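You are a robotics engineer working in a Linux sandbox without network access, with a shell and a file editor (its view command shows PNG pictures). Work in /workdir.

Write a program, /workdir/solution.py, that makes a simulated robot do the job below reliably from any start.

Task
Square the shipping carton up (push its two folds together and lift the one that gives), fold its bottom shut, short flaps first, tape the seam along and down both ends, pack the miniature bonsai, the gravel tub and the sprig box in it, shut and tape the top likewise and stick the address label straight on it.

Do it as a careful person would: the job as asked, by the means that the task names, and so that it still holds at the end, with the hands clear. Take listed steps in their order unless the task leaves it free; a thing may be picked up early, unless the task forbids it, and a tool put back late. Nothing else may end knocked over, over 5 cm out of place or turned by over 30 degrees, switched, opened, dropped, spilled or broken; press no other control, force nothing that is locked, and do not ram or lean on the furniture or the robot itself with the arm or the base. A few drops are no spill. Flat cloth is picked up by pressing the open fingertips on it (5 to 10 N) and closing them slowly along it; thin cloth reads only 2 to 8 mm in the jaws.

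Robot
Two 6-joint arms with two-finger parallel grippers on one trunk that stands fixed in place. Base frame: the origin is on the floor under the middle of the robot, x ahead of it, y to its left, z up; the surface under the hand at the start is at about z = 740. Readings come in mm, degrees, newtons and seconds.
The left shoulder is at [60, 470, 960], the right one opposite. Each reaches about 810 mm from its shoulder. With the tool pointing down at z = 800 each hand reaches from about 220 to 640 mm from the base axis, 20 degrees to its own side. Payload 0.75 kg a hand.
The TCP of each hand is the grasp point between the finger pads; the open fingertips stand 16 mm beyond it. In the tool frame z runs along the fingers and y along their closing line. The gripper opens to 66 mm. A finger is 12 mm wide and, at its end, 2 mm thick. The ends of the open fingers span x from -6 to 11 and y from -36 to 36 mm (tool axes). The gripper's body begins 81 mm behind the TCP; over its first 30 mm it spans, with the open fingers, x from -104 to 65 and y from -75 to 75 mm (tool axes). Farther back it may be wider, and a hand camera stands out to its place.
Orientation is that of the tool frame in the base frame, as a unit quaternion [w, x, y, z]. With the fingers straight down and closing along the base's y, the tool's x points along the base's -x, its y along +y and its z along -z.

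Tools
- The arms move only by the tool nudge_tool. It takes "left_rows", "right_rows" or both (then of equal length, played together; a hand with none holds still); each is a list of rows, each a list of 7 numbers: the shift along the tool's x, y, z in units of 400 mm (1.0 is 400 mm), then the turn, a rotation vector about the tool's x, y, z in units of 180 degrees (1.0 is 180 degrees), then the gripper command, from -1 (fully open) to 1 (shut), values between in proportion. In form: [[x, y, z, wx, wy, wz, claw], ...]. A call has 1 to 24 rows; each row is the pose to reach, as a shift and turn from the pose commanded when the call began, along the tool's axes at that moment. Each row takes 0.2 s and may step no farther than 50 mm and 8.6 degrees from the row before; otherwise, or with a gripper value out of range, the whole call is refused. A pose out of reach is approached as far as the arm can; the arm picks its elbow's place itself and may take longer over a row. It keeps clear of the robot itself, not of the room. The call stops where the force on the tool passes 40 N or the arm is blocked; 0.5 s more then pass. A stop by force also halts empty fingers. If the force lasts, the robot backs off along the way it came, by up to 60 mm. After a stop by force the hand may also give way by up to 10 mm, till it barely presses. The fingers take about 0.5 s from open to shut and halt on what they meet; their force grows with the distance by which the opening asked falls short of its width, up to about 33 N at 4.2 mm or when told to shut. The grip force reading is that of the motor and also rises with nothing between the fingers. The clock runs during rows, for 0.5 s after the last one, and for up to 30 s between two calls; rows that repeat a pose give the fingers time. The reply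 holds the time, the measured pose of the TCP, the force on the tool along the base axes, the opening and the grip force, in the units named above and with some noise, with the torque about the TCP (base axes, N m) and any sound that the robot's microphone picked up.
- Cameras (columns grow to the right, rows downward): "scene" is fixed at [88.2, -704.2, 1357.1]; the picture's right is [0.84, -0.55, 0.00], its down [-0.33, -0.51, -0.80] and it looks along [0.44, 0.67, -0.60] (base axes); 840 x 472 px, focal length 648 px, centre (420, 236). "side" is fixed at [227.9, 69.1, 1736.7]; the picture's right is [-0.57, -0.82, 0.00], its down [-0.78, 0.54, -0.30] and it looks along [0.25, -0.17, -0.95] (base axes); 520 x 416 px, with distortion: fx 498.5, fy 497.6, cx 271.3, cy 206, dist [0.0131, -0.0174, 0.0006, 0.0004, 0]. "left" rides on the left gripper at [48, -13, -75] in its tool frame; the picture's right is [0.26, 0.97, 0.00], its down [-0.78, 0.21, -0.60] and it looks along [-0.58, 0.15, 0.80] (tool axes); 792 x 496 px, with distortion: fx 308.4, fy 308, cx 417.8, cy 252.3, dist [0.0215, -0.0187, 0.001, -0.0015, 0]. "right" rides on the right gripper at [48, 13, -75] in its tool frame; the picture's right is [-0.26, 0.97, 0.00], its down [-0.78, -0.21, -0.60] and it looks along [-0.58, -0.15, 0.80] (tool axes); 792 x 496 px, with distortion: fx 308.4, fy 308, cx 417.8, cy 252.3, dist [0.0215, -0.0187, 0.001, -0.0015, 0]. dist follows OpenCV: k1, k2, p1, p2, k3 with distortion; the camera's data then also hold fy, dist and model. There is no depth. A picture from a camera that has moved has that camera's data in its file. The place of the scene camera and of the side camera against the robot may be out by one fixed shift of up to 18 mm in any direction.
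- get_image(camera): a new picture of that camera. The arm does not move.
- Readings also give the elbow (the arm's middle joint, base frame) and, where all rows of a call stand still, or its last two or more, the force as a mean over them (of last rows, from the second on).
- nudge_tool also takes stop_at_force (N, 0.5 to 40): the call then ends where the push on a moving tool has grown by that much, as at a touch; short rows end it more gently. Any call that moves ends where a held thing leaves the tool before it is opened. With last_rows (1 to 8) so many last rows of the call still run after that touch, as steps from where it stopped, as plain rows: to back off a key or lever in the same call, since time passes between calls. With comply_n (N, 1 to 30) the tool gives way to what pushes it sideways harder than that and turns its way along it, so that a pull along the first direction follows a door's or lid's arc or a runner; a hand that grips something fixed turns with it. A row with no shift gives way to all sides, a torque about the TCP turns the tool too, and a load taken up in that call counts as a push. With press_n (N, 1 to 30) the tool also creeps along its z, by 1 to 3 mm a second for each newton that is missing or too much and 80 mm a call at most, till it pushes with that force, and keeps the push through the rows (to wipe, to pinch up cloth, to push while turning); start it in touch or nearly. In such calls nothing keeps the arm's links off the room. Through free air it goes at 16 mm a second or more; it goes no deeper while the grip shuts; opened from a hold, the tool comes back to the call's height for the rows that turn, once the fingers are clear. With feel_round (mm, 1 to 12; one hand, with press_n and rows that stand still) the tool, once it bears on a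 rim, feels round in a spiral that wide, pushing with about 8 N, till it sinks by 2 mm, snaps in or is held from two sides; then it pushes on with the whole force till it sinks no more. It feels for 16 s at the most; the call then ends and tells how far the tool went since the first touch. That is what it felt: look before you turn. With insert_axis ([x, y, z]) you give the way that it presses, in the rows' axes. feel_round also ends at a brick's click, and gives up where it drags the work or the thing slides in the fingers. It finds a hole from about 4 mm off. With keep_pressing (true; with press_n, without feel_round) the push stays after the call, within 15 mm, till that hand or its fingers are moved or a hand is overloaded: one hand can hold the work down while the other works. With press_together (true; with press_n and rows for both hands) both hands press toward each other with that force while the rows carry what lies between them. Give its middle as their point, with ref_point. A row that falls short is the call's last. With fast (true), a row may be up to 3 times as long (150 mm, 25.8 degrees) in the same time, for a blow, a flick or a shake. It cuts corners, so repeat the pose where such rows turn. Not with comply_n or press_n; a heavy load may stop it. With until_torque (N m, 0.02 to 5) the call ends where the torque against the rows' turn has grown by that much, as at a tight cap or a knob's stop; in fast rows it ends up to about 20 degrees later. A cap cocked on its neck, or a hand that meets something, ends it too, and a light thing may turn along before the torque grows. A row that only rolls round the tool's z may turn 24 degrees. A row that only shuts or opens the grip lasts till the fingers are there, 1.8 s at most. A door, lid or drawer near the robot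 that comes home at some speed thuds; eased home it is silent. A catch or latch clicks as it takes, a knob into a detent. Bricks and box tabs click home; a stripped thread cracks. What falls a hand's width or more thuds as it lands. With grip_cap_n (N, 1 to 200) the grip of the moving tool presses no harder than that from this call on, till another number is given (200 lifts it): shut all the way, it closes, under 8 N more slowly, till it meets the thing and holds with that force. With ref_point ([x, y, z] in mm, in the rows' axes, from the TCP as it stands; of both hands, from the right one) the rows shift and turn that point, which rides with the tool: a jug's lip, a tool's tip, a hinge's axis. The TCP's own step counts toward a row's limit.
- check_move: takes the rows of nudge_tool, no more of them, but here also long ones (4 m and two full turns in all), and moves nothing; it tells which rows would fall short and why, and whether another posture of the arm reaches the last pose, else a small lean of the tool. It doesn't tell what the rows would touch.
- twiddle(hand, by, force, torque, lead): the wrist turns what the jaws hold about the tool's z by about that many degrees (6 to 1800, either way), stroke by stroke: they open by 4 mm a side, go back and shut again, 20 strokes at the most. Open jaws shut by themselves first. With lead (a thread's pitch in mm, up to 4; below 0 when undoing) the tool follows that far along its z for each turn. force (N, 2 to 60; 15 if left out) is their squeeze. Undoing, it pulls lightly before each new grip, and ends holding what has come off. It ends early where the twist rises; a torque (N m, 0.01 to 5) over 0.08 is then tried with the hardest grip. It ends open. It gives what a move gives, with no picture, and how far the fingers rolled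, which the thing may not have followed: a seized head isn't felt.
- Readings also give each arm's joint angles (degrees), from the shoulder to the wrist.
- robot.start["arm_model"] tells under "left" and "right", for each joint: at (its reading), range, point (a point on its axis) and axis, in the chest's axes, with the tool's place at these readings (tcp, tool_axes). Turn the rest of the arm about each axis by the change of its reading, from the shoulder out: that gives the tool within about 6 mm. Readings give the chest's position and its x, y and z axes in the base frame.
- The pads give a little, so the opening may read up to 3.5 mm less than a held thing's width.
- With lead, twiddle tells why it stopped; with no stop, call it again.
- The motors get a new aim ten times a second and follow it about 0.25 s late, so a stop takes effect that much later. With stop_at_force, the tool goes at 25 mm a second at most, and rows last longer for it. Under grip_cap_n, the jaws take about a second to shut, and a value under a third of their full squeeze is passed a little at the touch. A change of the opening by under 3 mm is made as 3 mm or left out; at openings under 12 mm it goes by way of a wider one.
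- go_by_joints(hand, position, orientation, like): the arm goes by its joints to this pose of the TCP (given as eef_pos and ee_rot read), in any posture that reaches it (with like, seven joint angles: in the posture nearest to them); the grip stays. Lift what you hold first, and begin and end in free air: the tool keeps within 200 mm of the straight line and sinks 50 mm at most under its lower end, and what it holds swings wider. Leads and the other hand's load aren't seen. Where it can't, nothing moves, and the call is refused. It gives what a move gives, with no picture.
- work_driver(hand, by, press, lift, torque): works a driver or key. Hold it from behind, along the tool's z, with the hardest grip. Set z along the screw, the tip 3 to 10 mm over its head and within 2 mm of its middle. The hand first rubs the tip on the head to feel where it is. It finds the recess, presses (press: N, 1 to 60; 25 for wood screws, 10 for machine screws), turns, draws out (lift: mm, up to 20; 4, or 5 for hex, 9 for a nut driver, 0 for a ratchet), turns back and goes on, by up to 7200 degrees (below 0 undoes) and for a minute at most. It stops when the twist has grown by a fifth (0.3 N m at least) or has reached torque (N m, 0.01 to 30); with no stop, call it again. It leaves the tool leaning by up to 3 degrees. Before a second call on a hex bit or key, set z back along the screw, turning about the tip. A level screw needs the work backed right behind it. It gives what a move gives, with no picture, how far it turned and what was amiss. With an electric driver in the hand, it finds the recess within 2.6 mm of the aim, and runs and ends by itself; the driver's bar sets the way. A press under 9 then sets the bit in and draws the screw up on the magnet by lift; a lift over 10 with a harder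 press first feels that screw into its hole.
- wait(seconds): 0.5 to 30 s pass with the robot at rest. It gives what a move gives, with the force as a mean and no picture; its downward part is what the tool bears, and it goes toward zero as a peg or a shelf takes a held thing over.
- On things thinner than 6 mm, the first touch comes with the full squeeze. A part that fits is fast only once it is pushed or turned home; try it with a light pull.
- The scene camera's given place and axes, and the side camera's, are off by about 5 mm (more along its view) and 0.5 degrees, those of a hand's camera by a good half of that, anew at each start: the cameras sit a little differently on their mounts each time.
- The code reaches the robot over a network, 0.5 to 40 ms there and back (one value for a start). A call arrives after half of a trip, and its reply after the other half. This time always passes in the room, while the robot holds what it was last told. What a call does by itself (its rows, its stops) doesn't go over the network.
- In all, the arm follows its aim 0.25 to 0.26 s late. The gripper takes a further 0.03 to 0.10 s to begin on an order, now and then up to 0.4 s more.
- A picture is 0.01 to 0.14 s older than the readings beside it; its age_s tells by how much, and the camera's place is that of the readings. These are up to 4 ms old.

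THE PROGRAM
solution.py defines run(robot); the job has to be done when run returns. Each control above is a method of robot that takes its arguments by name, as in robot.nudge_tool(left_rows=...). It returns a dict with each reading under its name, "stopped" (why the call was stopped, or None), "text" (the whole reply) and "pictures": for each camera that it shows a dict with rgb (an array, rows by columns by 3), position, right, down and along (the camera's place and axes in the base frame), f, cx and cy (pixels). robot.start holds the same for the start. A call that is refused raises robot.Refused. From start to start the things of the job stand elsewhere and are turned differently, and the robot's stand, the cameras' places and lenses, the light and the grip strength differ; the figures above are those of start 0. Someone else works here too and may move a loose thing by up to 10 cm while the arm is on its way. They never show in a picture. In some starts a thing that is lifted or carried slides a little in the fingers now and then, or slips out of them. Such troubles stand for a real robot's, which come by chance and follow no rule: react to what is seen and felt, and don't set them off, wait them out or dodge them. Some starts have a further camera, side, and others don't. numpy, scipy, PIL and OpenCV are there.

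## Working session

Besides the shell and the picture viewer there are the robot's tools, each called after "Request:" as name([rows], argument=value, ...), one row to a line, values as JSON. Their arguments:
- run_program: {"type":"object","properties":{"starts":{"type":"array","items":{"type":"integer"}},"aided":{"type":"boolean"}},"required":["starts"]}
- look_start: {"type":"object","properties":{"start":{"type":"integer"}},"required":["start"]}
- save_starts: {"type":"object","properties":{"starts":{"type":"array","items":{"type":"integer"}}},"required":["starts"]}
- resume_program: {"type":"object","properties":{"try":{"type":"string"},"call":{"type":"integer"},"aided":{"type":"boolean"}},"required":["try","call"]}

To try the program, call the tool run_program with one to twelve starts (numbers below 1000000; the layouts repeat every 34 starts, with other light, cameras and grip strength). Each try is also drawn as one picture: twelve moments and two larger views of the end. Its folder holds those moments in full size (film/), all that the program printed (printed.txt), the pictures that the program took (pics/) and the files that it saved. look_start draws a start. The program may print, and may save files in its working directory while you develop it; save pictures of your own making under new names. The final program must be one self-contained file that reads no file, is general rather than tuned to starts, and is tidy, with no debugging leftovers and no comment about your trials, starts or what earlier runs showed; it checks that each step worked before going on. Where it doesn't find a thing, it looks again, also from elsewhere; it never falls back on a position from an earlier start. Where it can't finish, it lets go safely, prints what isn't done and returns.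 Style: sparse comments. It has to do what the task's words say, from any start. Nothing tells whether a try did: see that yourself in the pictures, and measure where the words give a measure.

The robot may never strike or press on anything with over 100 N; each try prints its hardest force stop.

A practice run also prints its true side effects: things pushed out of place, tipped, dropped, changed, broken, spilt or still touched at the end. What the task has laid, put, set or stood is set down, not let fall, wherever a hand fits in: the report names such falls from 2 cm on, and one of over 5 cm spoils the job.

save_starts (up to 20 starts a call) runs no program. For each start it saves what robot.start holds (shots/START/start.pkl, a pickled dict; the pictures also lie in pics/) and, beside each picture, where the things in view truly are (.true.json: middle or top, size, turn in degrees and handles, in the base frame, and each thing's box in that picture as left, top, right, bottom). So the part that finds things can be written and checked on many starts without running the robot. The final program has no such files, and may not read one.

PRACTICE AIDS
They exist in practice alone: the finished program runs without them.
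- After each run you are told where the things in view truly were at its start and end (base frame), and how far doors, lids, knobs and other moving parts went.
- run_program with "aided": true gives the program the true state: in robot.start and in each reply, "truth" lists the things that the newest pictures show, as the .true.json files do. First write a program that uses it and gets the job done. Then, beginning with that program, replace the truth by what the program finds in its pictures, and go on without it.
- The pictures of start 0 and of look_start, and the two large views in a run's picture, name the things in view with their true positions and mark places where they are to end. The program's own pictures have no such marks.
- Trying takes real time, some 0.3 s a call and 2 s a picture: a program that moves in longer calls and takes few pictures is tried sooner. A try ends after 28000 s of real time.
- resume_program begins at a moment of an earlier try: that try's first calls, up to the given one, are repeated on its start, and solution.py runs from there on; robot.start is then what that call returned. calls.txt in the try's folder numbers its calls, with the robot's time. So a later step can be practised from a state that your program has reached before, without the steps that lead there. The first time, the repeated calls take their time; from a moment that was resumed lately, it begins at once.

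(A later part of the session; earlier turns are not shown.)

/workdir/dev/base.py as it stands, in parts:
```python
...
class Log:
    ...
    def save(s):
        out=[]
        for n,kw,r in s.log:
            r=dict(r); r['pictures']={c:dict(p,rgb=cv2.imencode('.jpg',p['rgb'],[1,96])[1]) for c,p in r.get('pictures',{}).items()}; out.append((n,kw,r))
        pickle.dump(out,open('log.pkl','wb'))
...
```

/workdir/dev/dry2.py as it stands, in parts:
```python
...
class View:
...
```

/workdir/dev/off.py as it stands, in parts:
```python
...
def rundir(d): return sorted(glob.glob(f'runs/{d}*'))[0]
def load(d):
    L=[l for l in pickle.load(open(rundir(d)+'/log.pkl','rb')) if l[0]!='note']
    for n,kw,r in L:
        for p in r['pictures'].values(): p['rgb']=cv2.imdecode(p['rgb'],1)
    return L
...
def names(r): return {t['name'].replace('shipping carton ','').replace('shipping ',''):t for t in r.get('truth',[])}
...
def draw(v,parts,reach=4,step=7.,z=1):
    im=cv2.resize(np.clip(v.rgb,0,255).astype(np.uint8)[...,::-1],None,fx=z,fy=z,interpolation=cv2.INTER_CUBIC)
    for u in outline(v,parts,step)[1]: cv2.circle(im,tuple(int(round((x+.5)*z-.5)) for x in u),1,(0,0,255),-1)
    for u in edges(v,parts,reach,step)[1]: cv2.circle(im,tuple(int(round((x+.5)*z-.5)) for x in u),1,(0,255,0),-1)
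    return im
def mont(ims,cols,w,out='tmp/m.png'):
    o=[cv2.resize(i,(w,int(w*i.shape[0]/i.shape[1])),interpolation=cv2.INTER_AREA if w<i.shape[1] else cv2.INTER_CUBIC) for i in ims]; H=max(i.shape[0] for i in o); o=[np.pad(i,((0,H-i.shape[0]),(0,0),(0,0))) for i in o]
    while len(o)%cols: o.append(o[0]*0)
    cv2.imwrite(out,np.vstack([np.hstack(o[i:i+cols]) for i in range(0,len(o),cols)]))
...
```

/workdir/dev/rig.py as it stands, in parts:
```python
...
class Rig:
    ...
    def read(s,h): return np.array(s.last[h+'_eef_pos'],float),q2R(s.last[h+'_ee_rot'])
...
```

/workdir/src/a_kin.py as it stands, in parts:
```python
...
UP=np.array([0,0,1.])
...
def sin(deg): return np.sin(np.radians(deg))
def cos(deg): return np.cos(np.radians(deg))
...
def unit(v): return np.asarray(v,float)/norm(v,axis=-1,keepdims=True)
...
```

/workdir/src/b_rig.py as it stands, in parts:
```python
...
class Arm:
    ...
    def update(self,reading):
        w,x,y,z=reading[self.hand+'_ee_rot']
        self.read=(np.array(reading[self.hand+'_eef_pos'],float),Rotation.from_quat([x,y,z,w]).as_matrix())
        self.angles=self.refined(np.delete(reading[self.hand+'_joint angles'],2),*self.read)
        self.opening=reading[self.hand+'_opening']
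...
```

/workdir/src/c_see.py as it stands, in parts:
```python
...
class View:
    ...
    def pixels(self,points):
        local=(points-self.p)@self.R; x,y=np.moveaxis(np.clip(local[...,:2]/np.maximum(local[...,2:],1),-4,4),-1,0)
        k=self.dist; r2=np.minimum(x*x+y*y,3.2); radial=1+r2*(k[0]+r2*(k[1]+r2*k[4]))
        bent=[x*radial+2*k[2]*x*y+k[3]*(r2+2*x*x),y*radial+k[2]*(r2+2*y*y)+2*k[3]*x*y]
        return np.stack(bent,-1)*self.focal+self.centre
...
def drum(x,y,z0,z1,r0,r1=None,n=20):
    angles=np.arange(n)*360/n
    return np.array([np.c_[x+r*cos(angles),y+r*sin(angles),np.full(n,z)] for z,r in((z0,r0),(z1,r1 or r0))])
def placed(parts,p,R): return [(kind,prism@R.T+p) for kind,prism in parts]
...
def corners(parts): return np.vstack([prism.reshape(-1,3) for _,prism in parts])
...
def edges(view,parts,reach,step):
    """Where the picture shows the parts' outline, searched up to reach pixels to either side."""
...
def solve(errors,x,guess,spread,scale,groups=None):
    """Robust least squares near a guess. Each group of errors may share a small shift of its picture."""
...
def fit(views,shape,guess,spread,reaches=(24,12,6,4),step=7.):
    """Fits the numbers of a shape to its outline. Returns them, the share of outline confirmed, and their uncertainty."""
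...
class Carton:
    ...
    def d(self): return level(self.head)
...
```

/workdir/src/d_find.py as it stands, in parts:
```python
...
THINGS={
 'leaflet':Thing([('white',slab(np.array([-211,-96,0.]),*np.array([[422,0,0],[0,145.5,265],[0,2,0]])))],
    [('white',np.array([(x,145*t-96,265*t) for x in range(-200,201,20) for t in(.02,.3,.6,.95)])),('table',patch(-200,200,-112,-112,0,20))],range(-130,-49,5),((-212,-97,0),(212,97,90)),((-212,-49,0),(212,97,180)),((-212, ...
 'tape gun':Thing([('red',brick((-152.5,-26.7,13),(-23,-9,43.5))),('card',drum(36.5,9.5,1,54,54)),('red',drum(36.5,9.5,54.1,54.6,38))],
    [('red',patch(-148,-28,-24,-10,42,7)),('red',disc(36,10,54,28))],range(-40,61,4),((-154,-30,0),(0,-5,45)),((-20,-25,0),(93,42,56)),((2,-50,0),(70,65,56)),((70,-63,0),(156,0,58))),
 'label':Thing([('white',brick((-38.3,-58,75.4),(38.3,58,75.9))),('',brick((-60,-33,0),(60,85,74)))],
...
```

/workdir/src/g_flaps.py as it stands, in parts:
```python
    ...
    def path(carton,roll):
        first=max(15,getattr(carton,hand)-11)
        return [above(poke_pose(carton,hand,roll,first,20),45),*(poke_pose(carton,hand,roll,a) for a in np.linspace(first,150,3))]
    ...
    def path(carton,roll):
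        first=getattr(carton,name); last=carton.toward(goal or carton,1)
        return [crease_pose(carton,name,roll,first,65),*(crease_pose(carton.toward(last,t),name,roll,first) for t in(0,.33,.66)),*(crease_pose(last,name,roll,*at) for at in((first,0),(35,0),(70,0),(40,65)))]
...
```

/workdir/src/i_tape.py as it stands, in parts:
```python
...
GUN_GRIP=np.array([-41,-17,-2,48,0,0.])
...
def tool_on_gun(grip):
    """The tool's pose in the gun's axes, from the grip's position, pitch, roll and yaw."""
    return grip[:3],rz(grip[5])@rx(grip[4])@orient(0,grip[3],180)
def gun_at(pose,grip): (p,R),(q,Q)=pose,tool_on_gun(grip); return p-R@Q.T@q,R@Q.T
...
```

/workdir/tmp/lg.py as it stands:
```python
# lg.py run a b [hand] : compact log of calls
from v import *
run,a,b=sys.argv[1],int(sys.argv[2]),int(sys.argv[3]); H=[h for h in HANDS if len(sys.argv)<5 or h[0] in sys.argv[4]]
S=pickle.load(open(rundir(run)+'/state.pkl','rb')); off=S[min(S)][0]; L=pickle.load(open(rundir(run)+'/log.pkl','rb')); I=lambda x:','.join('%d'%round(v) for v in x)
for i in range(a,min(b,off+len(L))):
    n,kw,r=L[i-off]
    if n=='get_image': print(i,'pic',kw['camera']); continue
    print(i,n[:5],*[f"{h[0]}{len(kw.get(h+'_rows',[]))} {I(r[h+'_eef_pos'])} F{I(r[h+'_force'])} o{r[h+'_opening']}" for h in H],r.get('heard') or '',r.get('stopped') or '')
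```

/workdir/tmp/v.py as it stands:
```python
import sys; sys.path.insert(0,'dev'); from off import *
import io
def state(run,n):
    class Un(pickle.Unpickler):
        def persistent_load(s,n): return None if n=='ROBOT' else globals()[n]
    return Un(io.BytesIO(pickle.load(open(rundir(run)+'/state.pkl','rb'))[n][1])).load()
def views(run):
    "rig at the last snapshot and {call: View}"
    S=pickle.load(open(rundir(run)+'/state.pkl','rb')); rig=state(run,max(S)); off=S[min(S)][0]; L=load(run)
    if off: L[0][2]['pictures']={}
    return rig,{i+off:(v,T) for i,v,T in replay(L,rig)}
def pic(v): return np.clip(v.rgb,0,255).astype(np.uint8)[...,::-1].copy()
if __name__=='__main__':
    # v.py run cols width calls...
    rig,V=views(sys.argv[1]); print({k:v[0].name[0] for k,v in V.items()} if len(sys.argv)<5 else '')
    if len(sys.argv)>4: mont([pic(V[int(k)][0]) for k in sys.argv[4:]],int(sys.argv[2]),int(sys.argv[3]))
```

```bash
cd /workdir && sed -n '/== 7/,/gun 470/p' runs/090_start3/out.txt | cut -c1-150; python3 tmp/v.py 090_start3 | tail -c 700; python3 tmp/lg.py 090_start3 370 388 l; cat tmp/r1.py
```

```text
== 7 long #285
294 track 3 <386,13,-86.0 s90.4 90,95,-1.1,2.2> 84 0.5 |T 389,10.5 y-86 t90 fb-2 ft2 lb86 lw89 rb93
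302 pinch 2.4
306 creased l:3.3,1.6,1.2 r:-1.8,1.9,-1 |T 390,11.5 y-87 t90 kb67 fb-1 lb90 lw90 rb91
313 track 3 <384,12,-87.7 s91.4 90,90,-0.9,39> 69 0.6 |T 386,10 y-88 t90 kb39 fb-1 ft1 lb86 lw90 rb88
318 track 3 <382,13,-87.2 s90.6 90,85,-0.9,38> 58 1.5 |T 386,9.5 y-88 t90 kb39 fb-1 ft1 lb86 lw90 rb86
326 track 4 <383,13,-87.5 s90.8 88,87,-2.7,39> 78 0.8 |T 386,9.5 y-88 t90 kb39 fb-1 ft1 lb86 lw90 rb86
326 station <375,-165,-50.0 s90.0 88,87,-2.7,39> 0 4.6,10,7.6,10,10
338 track 3 <383,13,-87.8 s90.4 88,87,2.1,39> 79 1.6 |T 386,9.5 y-88 t90 kb39 fb-1 ft1 lb86 lw90 rb86
345 pinch 2.4
352 creased l:-2.7,-0.8,-1.8 r:-1.3,-3.2,1.6 |T 377,-172 y-51 t90 kb37 fb70 lb89 lw89 rb88
359 track 3 <379,-163,-50.3 s89.5 88,87,40,37> 92 0.5 |T 381,-168 y-50 t90 kb37 kt2 fb40 lb87 lw89 rb86
== 8 tape #359
370 track 3 <379,-165,-50.1 s89.2 88,87,40,39> 85 0.7 |T 381,-168 y-50 t90 kb37 kt2 fb40 lb87 lw89 rb86
377 hold 57 1.3 l:2.3,1,5.8
378 hold 54 2.2 l:0.8,0,4.1
379 hold 51 3.3 l:-1.2,-0.2,5
380 hold 45 3.4 l:-1.3,0.5,0.5
381 hold 41 4.1 l:-2.6,-1,2.9
383 hold 28 3.8 l:-1,0.4,-1.3
384 hold 15 3.5 l:-2.7,-1.1,-1.4
385 hold 2.4 3.3 l:-2,-0.7,-0.9
390 track 3 <379,-160,-49.1 s88.0 90,90,90,92> 69 0.7 |T 382,-162 y-51 t90 kb90 kt2 fb26 ft2 lb90 lw89 rb90
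394 gun 470,-572,-12.6 50,12 |T 468,-578,769 y-12 t0
195: 's', 199: 's', 200: 'l', 201: 'r', 208: 's', 209: 'l', 210: 'r', 222: 's', 223: 'l', 224: 'r', 228: 's', 229: 'l', 230: 'r', 238: 's', 243: 's', 244: 'l', 245: 'r', 248: 's', 249: 'l', 250: 'r', 261: 's', 263: 's', 264: 'l', 265: 'r', 268: 's', 269: 'l', 270: 'r', 279: 's', 283: 's', 284: 'l', 285: 'r', 292: 's', 293: 'l', 294: 'r', 306: 's', 311: 's', 312: 'l', 313: 'r', 316: 's', 317: 'l', 318: 'r', 326: 'l', 336: 's', 337: 'l', 338: 'r', 352: 's', 357: 's', 358: 'l', 359: 'r', 368: 's', 369: 'l', 370: 'r', 388: 's', 389: 'l', 390: 'r', 393: 'r', 394: 's', 404: 'r', 410: 'r', 416: 'r', 424: 'r', 430: 's', 431: 'l', 432: 'r', 435: 's', 436: 'l', 437: 'r', 453: 's', 454: 'l', 455: 'r'}
370 pic right
371 nudge l1 350,-126,1010 F1,-1,2 o66.0  
372 nudge l1 349,-126,1007 F2,-5,-3 o66.0  
373 nudge l1 349,-126,1006 F2,-4,-1 o66.0  
374 nudge l1 348,-126,1008 F1,-3,-1 o66.0  
375 nudge l1 348,-126,1008 F0,-1,-1 o66.0  
376 nudge l3 351,-125,992 F1,0,3 o66.0  
377 nudge l6 352,-124,989 F0,0,1 o20.0  
378 nudge l2 351,-124,986 F0,0,4 o20.0  
379 nudge l2 349,-124,984 F1,-4,5 o19.6  
380 nudge l2 349,-124,977 F-1,0,5 o19.6  
381 nudge l2 348,-125,973 F-1,-2,6 o19.2  
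382 nudge l2 350,-123,967 F0,0,5 o0.0  
383 nudge l2 350,-123,959 F0,-3,5 o0.0  
384 nudge l2 349,-124,946 F0,-4,5 o0.0  
385 nudge l2 350,-123,933 F-1,-2,6 o0.0  
386 nudge l1 341,-105,933 F2,-3,5 o24.0  
387 nudge l4 343,-119,951 F-1,5,6 o30.0  
from v import *
def trace(run,a,b,snap,grip=None):
    S=pickle.load(open(rundir(run)+'/state.pkl','rb')); off=S[min(S)][0]; rig=state(run,snap); L=load(run); C=rig.carton; g=state(run,snap+1).gun if grip is None else grip; A=np.stack([C.d,C.v,UP],1)
    for i in range(a,b):
        n,kw,r=L[i-off]
        if n!='nudge_tool': continue
        rig['right'].update(r); c,G=gun_at(rig['right'].pose,g); print(i,np.round((c+G@ROLLER-C.mid)@A).astype(int),'sw %.0f'%np.degrees(np.arctan2(-G[2,0],G[:,0]@C.d)),'F',np.round(np.array(r['right_force'])@A).astype(int),r.get('heard') or '',end=' | ' if i%2 else '\n')
if __name__=='__main__':
    trace('084',402,426,10); print(); trace('085',848,876,19)
    rig,V=views('085'); mont([pic(V[k][0])[:330,330:770] for k in(848,855,886)],3,600)
```

```bash
cd /workdir && python3 tmp/v.py 090_start3 3 530 368 369 370 388 389 390
```

```text
(no output)
```

View /workdir/tmp/m.png

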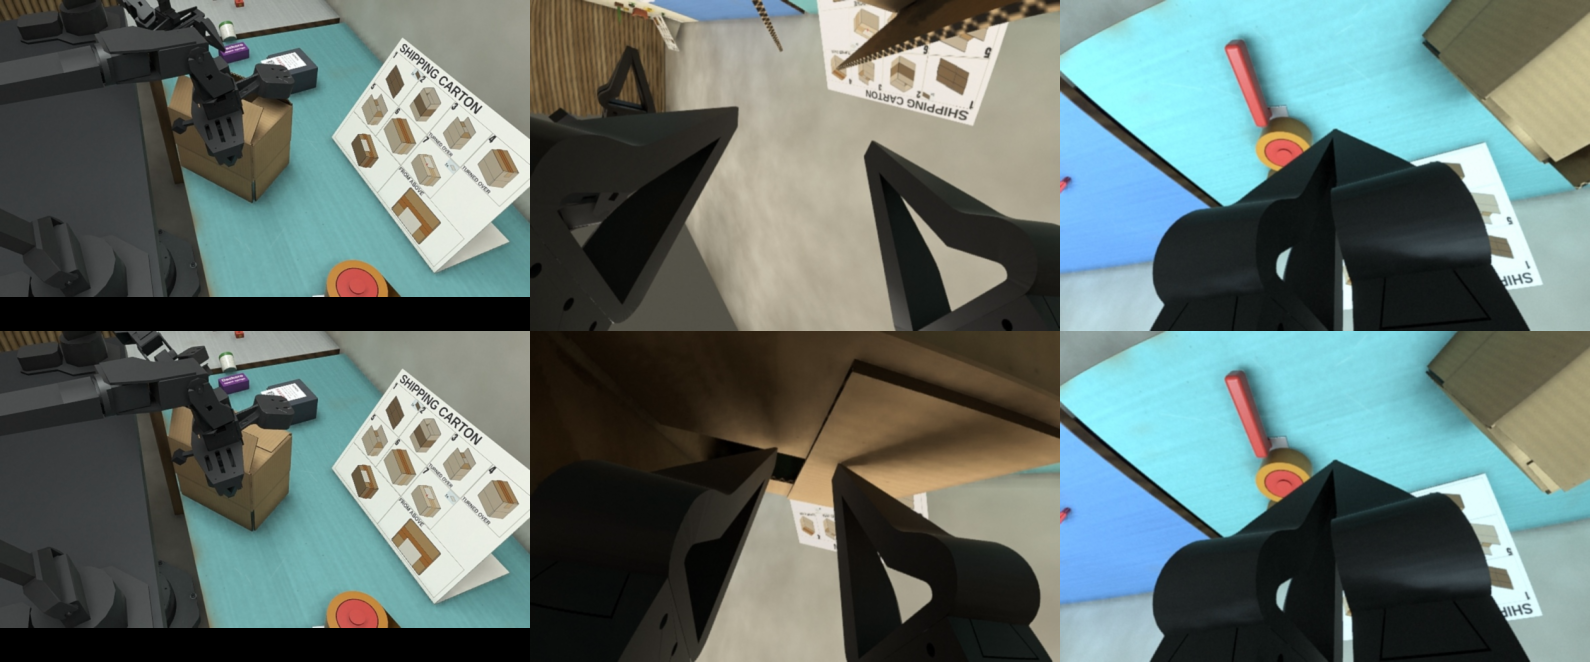

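```bash
cd /workdir && cat > tmp/g1.py <<'EOF'
from v import *
run=sys.argv[1]; rig,V=views(run); L=load(run); S=pickle.load(open(rundir(run)+'/state.pkl','rb')); off=S[min(S)][0]
ims=[]
for k in map(int,sys.argv[2:]):
    v,T=V[k]; t=T.get('red tape gun'); r=L[k-off][2]; rig['right'].update(r); p,R=rig['right'].pose
    print(k,'open',r['right_opening'],'gf',r['right_grasp_force'],'gun in tool',np.round((np.array(t['centre'])-p)@R) if t else None, {a:b for a,b in t.items() if a not in('centre','name','box','size')} if t and k==int(sys.argv[2]) else '')
    ims.append(pic(v))
mont(ims,4,400)
EOF
python3 tmp/g1.py 090_start1 380 384 390 398 429 435 441 449; python3 tmp/lg.py 090_start1 373 392 r
```

```text
373 nudge r2 381,-527,809 F0,1,2 o49.7  
374 nudge r3 382,-528,772 F-2,1,3 o49.7  
375 nudge r1 382,-528,774 F2,1,-3 o49.7  
376 nudge r5 381,-529,775 F2,0,1 o21.6  
377 nudge r10 376,-526,918 F1,0,-7 o21.6  
378 nudge r13 504,-462,1009 F-4,1,-5 o21.6  
379 nudge r12 558,-391,1078 F-6,1,-5 o21.6  
380 pic right
381 nudge r6 566,-400,976 F1,1,-2 o21.6  
382 nudge r1 566,-400,974 F1,0,-4 o21.6  
383 nudge r1 565,-398,974 F-4,1,-4 o21.6  
384 pic right
385 nudge r3 561,-386,972 F-7,2,-4 o21.6  
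386 nudge r1 557,-383,968 F8,-2,-6 o21.6  
387 nudge r1 554,-382,970 F10,-5,-4 o21.6  
388 nudge r1 553,-381,973 F-1,-5,-4 o22.0  
389 nudge r1 549,-372,973 F-1,-4,-3 o22.7  
390 pic right
391 nudge r2 545,-361,973 F9,-5,-6 o22.3  Traceback (most recent call last):
  File "/workdir/tmp/g1.py", line 5, in <module>
    v,T=V[k]; t=T.get('red tape gun'); r=L[k-off][2]; rig['right'].update(r); p,R=rig['right'].pose
                                                      ~~~~~~~~~~~~~~~~~~~^^^
  File "src/b_rig.py", line 10, in update
    w,x,y,z=reading[self.hand+'_ee_rot']
            ~~~~~~~^^^^^^^^^^^^^^^^^^^^^
KeyError: 'right_ee_rot'
```

View /workdir/tmp/m.png

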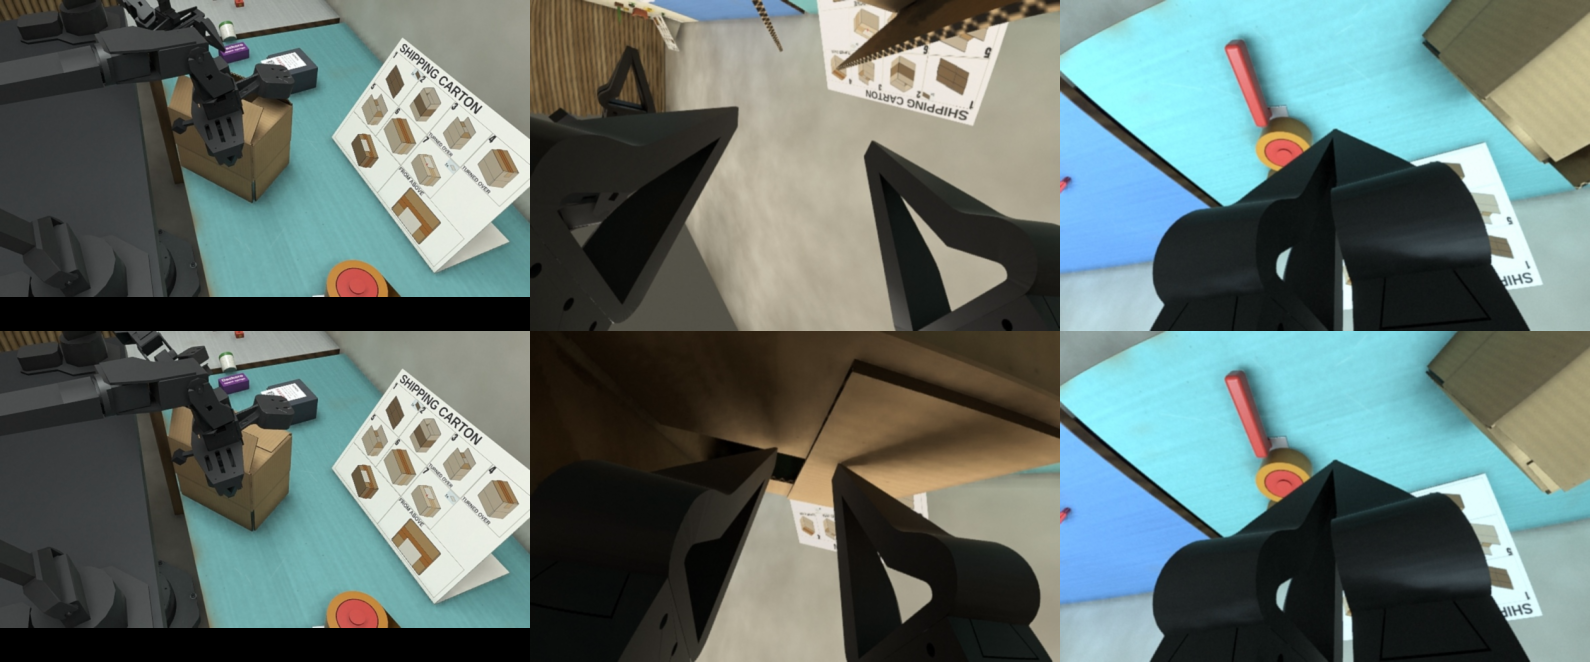

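```bash
cd /workdir && cat > tmp/g1.py <<'EOF'
from v import *
run=sys.argv[1]; rig,V=views(run); L=load(run); S=pickle.load(open(rundir(run)+'/state.pkl','rb')); off=S[min(S)][0]
ims=[]; parts=[(kind,prism-UP*29) for kind,prism in THINGS['tape gun'].parts]; g=GUN_GRIP
for k in map(int,sys.argv[2:]):
    v,T=V[k]; t=T.get('red tape gun'); r=L[k-off-1][2]; rig['right'].update(r); pose=p,R=rig['right'].pose
    g,share,_=fit([v],lambda grip:placed(parts,*gun_at(pose,grip)),g,(6,2,4,8,4,4),(40,20,10,5,4),5.)
    print(k,'open',r['right_opening'],'gf',r['right_grasp_force'],'true',np.round((np.array(t['centre'])-p)@R) if t else None,'fit',np.round((gun_at(pose,g)[0]-p)@R),g,round(share*100))
    ims.append(draw(v,placed(parts,*gun_at(pose,g)),4,5.))
mont(ims,4,400)
EOF
python3 tmp/g1.py 090_start1 380 384 390 398 429 435 441 449
```

```text
380 open 21.6 gf 32.7 true [ 31. -16.  27.] fit [ 29. -16.  29.] [-41.  -16.8   3.   49.6   0.1   0.6] 76
384 open 21.6 gf 33.0 true [ 31. -16.  28.] fit [ 25. -18.  25.] [-34.6 -17.8  -4.3  33.8  -7.5  -1.1] 67
390 open 22.7 gf 33.4 true [ 33. -17.  24.] fit [ 28. -19.  21.] [-35.2 -17.5  -3.9  44.4  -3.5  -3.5] 43
398 open 22.3 gf 32.8 true [ 37. -17.  15.] fit [ 33. -19.  14.] [-37.2 -14.9  -4.7  58.7  -0.6  -6.6] 47
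429 open 21.6 gf 33.3 true [ 37. -16.  15.] fit [ 32. -15.  13.] [-34.9 -13.7  -0.6  65.   -2.8  -2.1] 65
435 open 21.6 gf 32.6 true [ 36. -16.  14.] fit [ 34. -16.  16.] [-38.3 -14.5   4.   71.6   0.1  -3. ] 55
441 open 22.7 gf 33.6 true [ 34. -18.  14.] fit [ 32. -16.  13.] [-35.1 -14.2   1.4  69.5  -2.2  -3.6] 39
449 open 24.1 gf 32.6 true [ 33. -22.  13.] fit [ 32. -20.  12.] [-37.1 -14.5   2.6  76.6   3.   -9.7] 56
```

View /workdir/tmp/m.png

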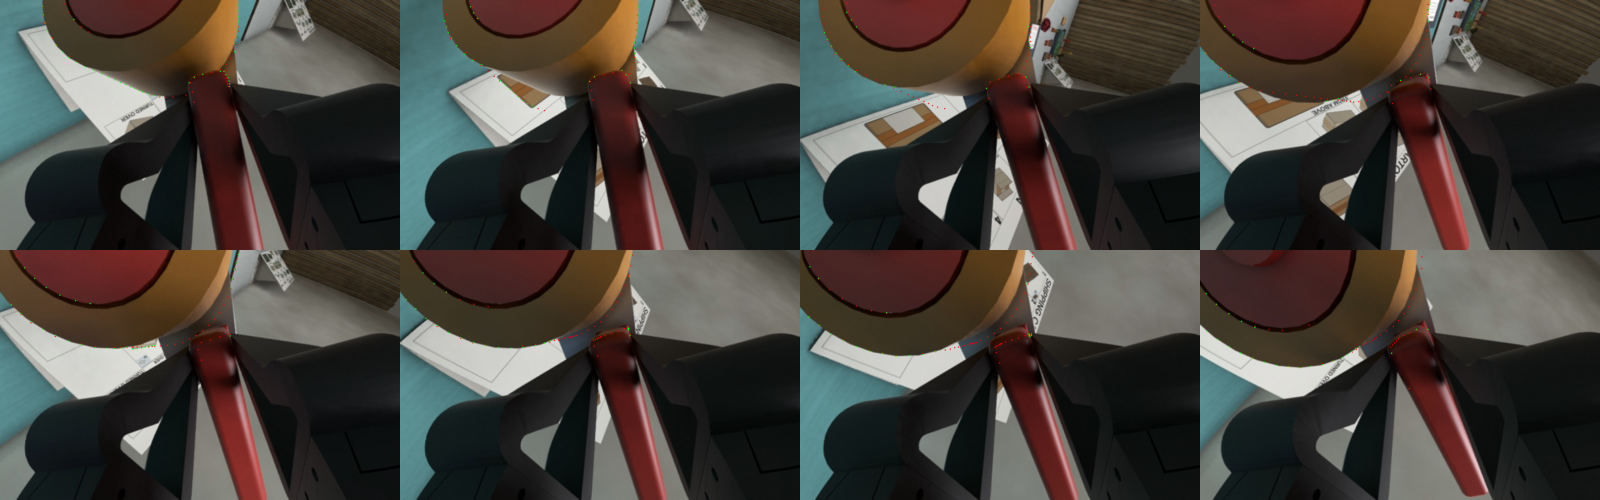

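```bash
cd /workdir && cat > tmp/g2.py <<'EOF'
from v import *
ims=[]
for run,ks in(('090_start1',(384,449)),('090_start7',(363,)),('090_start5',(470,))):
    rig,V=views(run)
    for k in ks: ims.append(np.clip(pic(V[k][0])[:,230:730]*1.4,0,255).astype(np.uint8))
mont(ims,4,420)
EOF
python3 tmp/g2.py
```

```text
bash: 12500 Killed                     python3 tmp/g2.py
```

View /workdir/tmp/m.png

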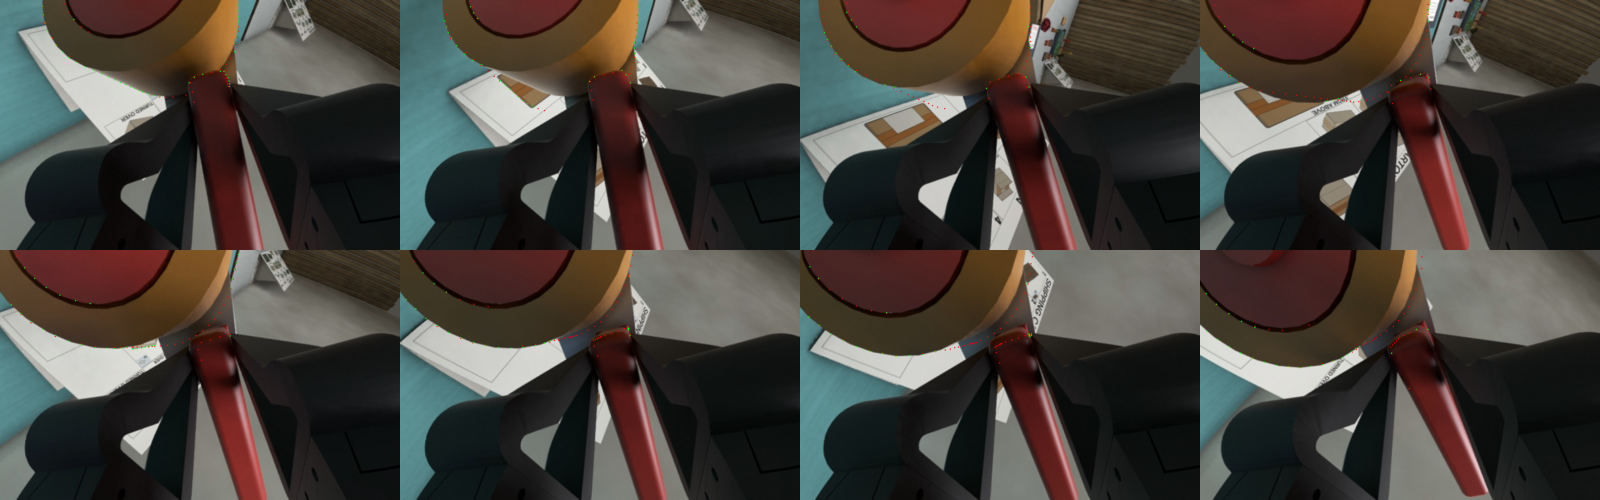

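```bash
cd /workdir && free -m | head -2 && cat > tmp/v.py <<'EOF'
import sys; sys.path.insert(0,'/workdir/dev'); from off import *
import io
def state(run,n):
    class Un(pickle.Unpickler):
        def persistent_load(s,n): return None if n=='ROBOT' else globals()[n]
    return Un(io.BytesIO(pickle.load(open(rundir(run)+'/state.pkl','rb'))[n][1])).load()
class Run:
    "R=Run(name); R.view(call) -> View (R.rig's arms stand as at that call); R.T(call) -> truth; R.pics = {call: cam}"
    def __init__(s,run):
        s.name=run; s.S=pickle.load(open(rundir(run)+'/state.pkl','rb')); s.rig=state(run,max(s.S)); s.off=s.S[min(s.S)][0]; s.L=pickle.load(open(rundir(run)+'/log.pkl','rb'))
        s.pics={i+s.off:kw['camera'] for i,(n,kw,r) in enumerate(s.L) if n=='get_image'}; s.out=open(rundir(run)+'/out.txt').read().split('\n')
    def reading(s,k): return next(r for n,kw,r in s.L[k-s.off::-1] if 'left_eef_pos' in r)
    def at(s,k):
        for a in s.rig.arms.values(): a.update(s.reading(k))
        return s.rig
    def view(s,k):
        c=s.pics[k]; p=s.L[k-s.off][2]['pictures'][c]; return View(s.at(k),c,dict(p,rgb=cv2.imdecode(p['rgb'],1)))
    def T(s,k): return names(s.L[k-s.off][2])
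    def snap(s,k): return state(s.name,max(n for n,(c,_) in s.S.items() if c<=k))
def pic(v,gain=1): return np.clip(v.rgb*gain,0,255).astype(np.uint8)[...,::-1].copy()
if __name__=='__main__':
    # v.py run cols width calls...   |   v.py run a b
    R=Run(sys.argv[1])
    if len(sys.argv)==4: print(*[f'{k}{c[0]}' for k,c in R.pics.items() if int(sys.argv[2])<=k<=int(sys.argv[3])])
    else: mont([pic(R.view(int(k))) for k in sys.argv[4:]],int(sys.argv[2]),int(sys.argv[3]))
EOF
cat > tmp/g2.py <<'EOF'
from v import *
ims=[]
for run,ks in(('090_start1',(384,449)),('090_start7',(363,)),('090_start5',(470,))):
    R=Run(run)
    for k in ks: ims.append(pic(R.view(k),1.4)[:,230:730])
mont(ims,4,420)
EOF
python3 tmp/g2.py
```

```text
               total        used        free      shared  buff/cache   available
Mem:            3984         260        3807          13          80        3723
```

View /workdir/tmp/m.png

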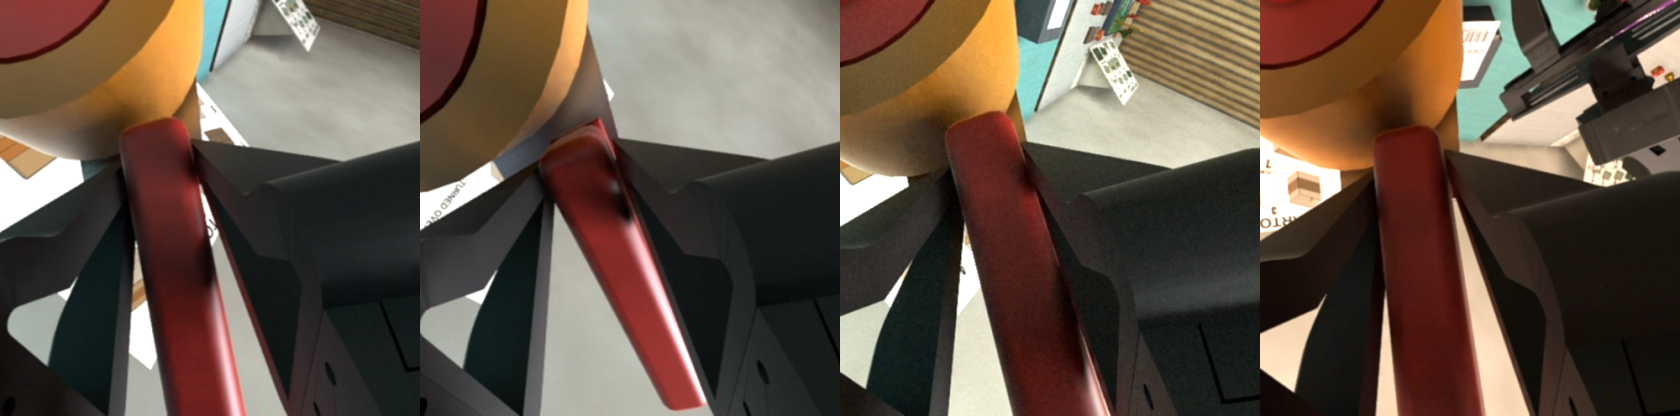

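```bash
cd /workdir && cat tmp/gt.py; cat > tmp/g3.py <<'EOF'
from v import *
R=Run('090_start1')
for k in(371,380,435): print(R.T(k).get('red tape gun'))
EOF
python3 tmp/g3.py
```

```text
import sys,glob
for f in('base','rig','aid','geo','gun'): exec(open(f'/workdir/dev/{f}.py').read())
L=load(glob.glob(f'/workdir/runs/{sys.argv[1]}*')[0]); dq=np.array(DQ[7]['right'])
for i,(n,kw,r) in enumerate(L):
    if 'right_joint angles' in r: rd=r
    if n!='get_image' or kw['camera']!='scene': continue
    T={t['name']:t for t in r['truth']}; g=T.get('red tape gun')
    if not g or g['tilt']==0: continue
    t=T['shipping carton']; a=np.radians(t['yaw']); B=Box(np.array(t['centre'])+76.8*np.array([-np.sin(a),np.cos(a),0]),t['yaw'],t['centre'][2]+.5); M=np.stack([B.d,B.v,UP])
    p,R=fk('right',q6(rd,'right')+dq); y=-R[:,1]; c=np.array(g['centre']); hd=np.array(g['handles'][0])
    a=unit(c-hd-17*y); yy=unit(y-a*(a@y)); G=np.stack([a,yy,np.cross(a,yy)],1)
    print(i,'rol',M@(c+G@ROL-B.c),'a',M@a*100,'GP',G.T@(p-c),'beta %.0f'%np.degrees(np.arccos(a@R[:,2])),'a.y %.1f'%np.degrees(a@y),'y',M@y*100,'o',rd['right_opening'],g['yaw'],g['tilt'])
{'name': 'red tape gun', 'centre': [414.0, -506.0, 769.0], 'size': [307.0, 125.0, 58.0], 'yaw': 10.0, 'tilt': 0, 'foot_top_z': [740.0, 798.0], 'handles': [[325.0, -539.0, 769.0]]}
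{'name': 'red tape gun', 'centre': [551.0, -381.0, 1037.0], 'size': [307.0, 125.0, 58.0], 'yaw': 133.0, 'tilt': 88, 'foot_top_z': [879.0, 1195.0], 'handles': [[584.0, -416.0, 1119.0]]}
{'name': 'red tape gun', 'centre': [548.0, -374.0, 930.0], 'size': [307.0, 125.0, 58.0], 'yaw': 142.0, 'tilt': 87, 'foot_top_z': [785.0, 1075.0], 'handles': [[599.0, -412.0, 1001.0]]}
```

```bash
cd /workdir && cat > tmp/g4.py <<'EOF'
from v import *
D=[]
for run in sys.argv[1:]:
    R=Run(run)
    for line in R.out:
        if ' rol ' not in line: continue
        k=int(line.split()[0]); t=R.T(k).get('red tape gun')
        if not t: continue
        v=R.view(k); pose=p,Q=R.rig['right'].pose; c=(np.array(t['centre'])-p)@Q; w=unit((np.array(t['centre'])-t['handles'][0])@Q)
        pitch=np.degrees(np.arctan2(w[0],w[2])); yaw=np.degrees(np.arcsin(-w[1]))-10.3
        g=np.array([float(x) for x in line.split('grip ')[1].split()[0].split(',')])
        v.rgb=v.rgb.astype(np.float16); v.colours=v.colours.astype(np.float16)
        D.append((run,k,vars(v),pose,c,w,g)); print(run[-2:],k,'pitch %.0f/%.0f yaw %.1f/%.1f roll %.0f'%(pitch,g[3],-yaw,g[5],g[4]),end=' | ' if len(D)%3 else '\n')
pickle.dump(D,open('tmp/gun.pkl','wb'))
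EOF
python3 tmp/g4.py 090_start1 090_start3 090_start5 090_start7
```

```text
t1 380 pitch 49/48 yaw 0.4/0.3 roll 2 | t1 384 pitch 49/33 yaw 0.2/-0.9 roll -7 | t1 390 pitch 58/43 yaw -4.2/-3.7 roll -5
t1 398 pitch 76/47 yaw -3.0/-8.8 roll -1 | t1 429 pitch 74/64 yaw -1.2/-2.4 roll -3 | t1 435 pitch 74/73 yaw -1.5/-1.9 roll 2
t1 441 pitch 74/69 yaw -5.2/-3.4 roll -1 | t1 449 pitch 77/82 yaw -10.5/-8.1 roll 3 | t3 404 pitch 46/47 yaw -0.9/-0.6 roll 2
t3 410 pitch 46/47 yaw -1.3/-0.1 roll 1 | t3 416 pitch 45/46 yaw -4.4/-4.7 roll -0 | t3 424 pitch 44/45 yaw -6.5/-6.6 roll -2
t5 407 pitch 46/43 yaw -0.1/0.1 roll 1 | t5 410 pitch 46/44 yaw 0.0/-0.3 roll 2 | t5 416 pitch 45/43 yaw -3.1/-0.9 roll 2
t5 424 pitch 44/43 yaw -5.8/-1.3 roll 2 | t5 436 pitch 43/40 yaw -2.5/-1.3 roll -2 | t5 439 pitch 44/42 yaw -0.4/-0.1 roll 1
t5 443 pitch 43/43 yaw 3.1/2.4 roll 2 | t5 470 pitch 43/42 yaw 3.5/3.8 roll 0 | t5 484 pitch 44/43 yaw -1.0/2.7 roll 1
t5 490 pitch 46/44 yaw -2.6/-0.5 roll 1 | t5 508 pitch 45/44 yaw -0.7/2.5 roll 1 | t5 511 pitch 45/43 yaw 1.7/4.0 roll 2
t5 516 pitch 46/44 yaw 6.9/8.5 roll 1 | t5 522 pitch 46/44 yaw 6.6/9.0 roll 1 | t5 530 pitch 46/44 yaw 6.9/8.8 roll 1
t5 907 pitch 47/40 yaw 0.3/0.7 roll -4 | t5 910 pitch 47/45 yaw -0.3/2.6 roll 2 | t5 916 pitch 48/46 yaw -3.8/-1.2 roll 2
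t5 924 pitch 47/46 yaw -6.7/-4.3 roll 3 | t5 936 pitch 46/45 yaw -1.7/0.6 roll 2 | t5 939 pitch 47/45 yaw 0.2/3.0 roll 2
t5 943 pitch 46/44 yaw 5.8/7.3 roll 2 | t5 972 pitch 45/44 yaw 5.9/6.9 roll 2 | t5 986 pitch 44/43 yaw -0.2/1.2 roll 1
t5 992 pitch 44/42 yaw -1.4/0.4 roll 1 | t5 1010 pitch 44/43 yaw -0.7/1.4 roll 0 | t5 1013 pitch 43/42 yaw 0.9/2.6 roll 0
t5 1015 pitch 42/42 yaw 2.1/4.0 roll 1 | t5 1020 pitch 40/40 yaw 6.2/7.3 roll 2 | t5 1026 pitch 40/40 yaw 5.4/7.1 roll 2
t5 1034 pitch 40/40 yaw 5.9/6.6 roll 2 | t7 345 pitch 44/43 yaw -0.4/-0.7 roll 2 | t7 349 pitch 44/46 yaw 0.0/-1.0 roll 0
t7 355 pitch 44/43 yaw -4.4/-1.6 roll -3 | t7 363 pitch 42/38 yaw -5.8/-4.4 roll -5 | t7 375 pitch 42/33 yaw -4.7/-4.9 roll -7
t7 378 pitch 41/41 yaw -3.1/-1.6 roll -1 | t7 380 pitch 41/40 yaw 0.2/-0.3 roll 2 | t7 384 pitch 39/39 yaw 2.8/2.2 roll 2
t7 413 pitch 38/39 yaw 3.2/4.0 roll 2 | t7 427 pitch 38/37 yaw -1.7/-0.1 roll 1 | t7 433 pitch 38/36 yaw -5.3/-1.9 roll 1
t7 451 pitch 37/35 yaw -0.2/2.9 roll 2 | t7 454 pitch 37/35 yaw 2.0/4.8 roll 2 | t7 456 pitch 37/35 yaw 2.5/5.5 roll 2
t7 458 pitch 37/35 yaw 3.6/5.4 roll 2 | t7 463 pitch 36/36 yaw 4.6/6.1 roll 2 | t7 469 pitch 36/34 yaw 5.4/6.6 roll 1
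t7 477 pitch 36/35 yaw 5.4/7.1 roll 2 | 
```

```bash
cd /workdir && cat > tmp/g5.py <<'EOF'
from v import *
from scipy.optimize import least_squares
D=pickle.load(open('tmp/gun.pkl','rb'))
def mk(d):
    v=View.__new__(View); vars(v).update(d); v.rgb=v.rgb.astype(np.float32); v.colours=v.colours.astype(np.float32); v.balls=v.balls[:0]; return v
def bar(a0,a1,b,hb,hc,r):
    ring=np.array([(b+np.sign(cos(t))*(hb-r)+r*cos(t),np.sign(sin(t))*(hc-r)+r*sin(t)) for t in np.arange(15,360,30)])
    return np.array([np.c_[np.full(12,a),ring] for a in(a0,a1)])
def shape(s):
    ra,rb,rr,z0,z1,hr,hz,a1,b,hb,hc=s
    return [('red',bar(-152,a1,b,hb,hc,5)),('card',drum(ra,rb,z0,z1,rr,n=36)),('red',drum(ra,rb,hz-.3,hz,hr,n=36))]
S0=np.array([36.5,9.5,54,-28,25,38,25.6,-23,-17,11,16])
def true_grip(c,w,roll=0):
    def res(g):
        p,R=tool_on_gun(np.r_[g[:4],roll,g[4]]); return np.r_[-p@R-c,(unit(np.array([93.5,17,0]))@R-w)*95]
    g=least_squares(res,[-41,-17,0,46,0]).x; return np.r_[g[:4],roll,g[4]]
TG=np.array([true_grip(d[4],d[5]) for d in D])
if __name__=='__main__':
    for run in sorted({d[0] for d in D}): m=[d[0]==run for d in D]; print(run,TG[m].mean(0),TG[m].std(0))
    idx=list(range(0,len(D),2)); V=[mk(D[i][2]) for i in idx]; s=S0.copy(); G=TG[idx].copy(); runs=sorted({d[0] for d in D}); ri=[runs.index(D[i][0]) for i in idx]; O=np.zeros((len(runs),3))
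    def parts(s,g,i): return placed(shape(s),*gun_at(D[i][3],g))
    for reach in(30,15,8,5,4):
        seen=[edges(v,parts(s,g,i),reach,4.) for v,g,i in zip(V,G,idx)]; n=len(s)
        def one(s,g,j): w,uv,nr,_=seen[j]; return ((V[j].pixels(w@corners(parts(s,g,idx[j])))-uv)*nr).sum(1)
        for it in range(3):
            N=n+6*len(idx)+O.size; H=np.zeros((N,N)); b=np.zeros(N)
            for j in range(len(idx)):
                e=one(s,G[j],j); J=np.zeros((len(e),N))
                for k in range(n): J[:,k]=(one(s+np.eye(n)[k]*.05,G[j],j)-e)*20
                for k in range(6): J[:,n+6*j+k]=(one(s,G[j]+np.eye(6)[k]*.05,j)-e)*20
                w=.1/(1+(e/max(1.5,reach/3))**2)**2; H+=J.T@(J*w[:,None]); b+=J.T@(w*e)
                P=np.zeros((6,N)); P[:,n+6*j:n+6*j+6]=np.eye(6); o=n+6*len(idx)+3*ri[j]; P[:3,o:o+3]=-np.eye(3); e=G[j]-TG[idx[j]]-np.r_[O[ri[j]],0,0,0]; w=1/np.array([1.5,1.5,1.5,.8,2,.8])**2
                H+=P.T@(P*w[:,None]); b+=P.T@(w*e)
            H[:n,:n]+=np.eye(n)/9; b[:n]+=(s-S0)/9; H[-O.size:,-O.size:]+=np.eye(O.size)/16; b[-O.size:]+=O.ravel()/16
            x=-np.linalg.solve(H,b); s+=x[:n]; G+=x[n:-O.size].reshape(-1,6); O+=x[-O.size:].reshape(-1,3)
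        e=np.concatenate([one(s,G[j],j) for j in range(len(idx))]); print(reach,s,'inl %.2f'%((abs(e)<2).sum()/sum(x[3] for x in seen)))
    print(O); print((G-TG[idx]).std(0),G.mean(0),G.std(0)); np.save('tmp/gunshape.npy',s)
    mont([draw(V[j],parts(s,G[j],idx[j]),4,4.)[:,80:680] for j in(0,3,8,14,22,28)],3,560)
EOF
python3 tmp/g5.py
```

```text
090_start1 [-40.3 -15.1   3.2  66.4   0.   -3.1] [ 1.5  0.6  1.8 11.5  0.   3.4]
090_start3 [-42.8 -16.8  -0.7  45.6   0.   -3.3] [1.4 0.5 0.3 0.8 0.  2.3]
090_start5 [-41.7 -13.3  -1.2  44.5   0.    1. ] [4.5 2.2 0.8 2.  0.  3.7]
090_start7 [-43.3 -20.7  -4.9  39.3   0.    0.2] [1.7 2.3 2.1 2.8 0.  3.6]
30 [ 35.3   8.8  52.3 -25.9  24.7  35.5  25.4 -22.6 -16.9  10.7  15.5] inl 0.41
15 [ 35.6   9.5  53.5 -28.5  22.9  36.4  23.3 -23.8 -16.7  10.7  12.5] inl 0.53
8 [ 36.3   9.6  53.5 -27.3  22.1  36.2  22.8 -23.2 -16.8  10.7  11.6] inl 0.57
5 [ 36.8   9.9  53.8 -27.5  22.   36.4  22.9 -23.3 -16.9  10.7  11.8] inl 0.55
4 [ 36.9   9.9  53.9 -27.2  21.9  36.4  23.  -23.4 -16.9  10.7  12.4] inl 0.54
[[ 1.6 -0.5 -1.2]
 [-1.6  0.3  0.2]
 [ 0.3 -3.7  0. ]
 [-0.4  3.1  3.9]]
[2.1 3.3 2.1 0.2 0.7 0.4] [-41.9 -17.   -0.7  45.4   0.1   0.3] [2.4 1.9 1.6 8.7 0.7 4. ]
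```

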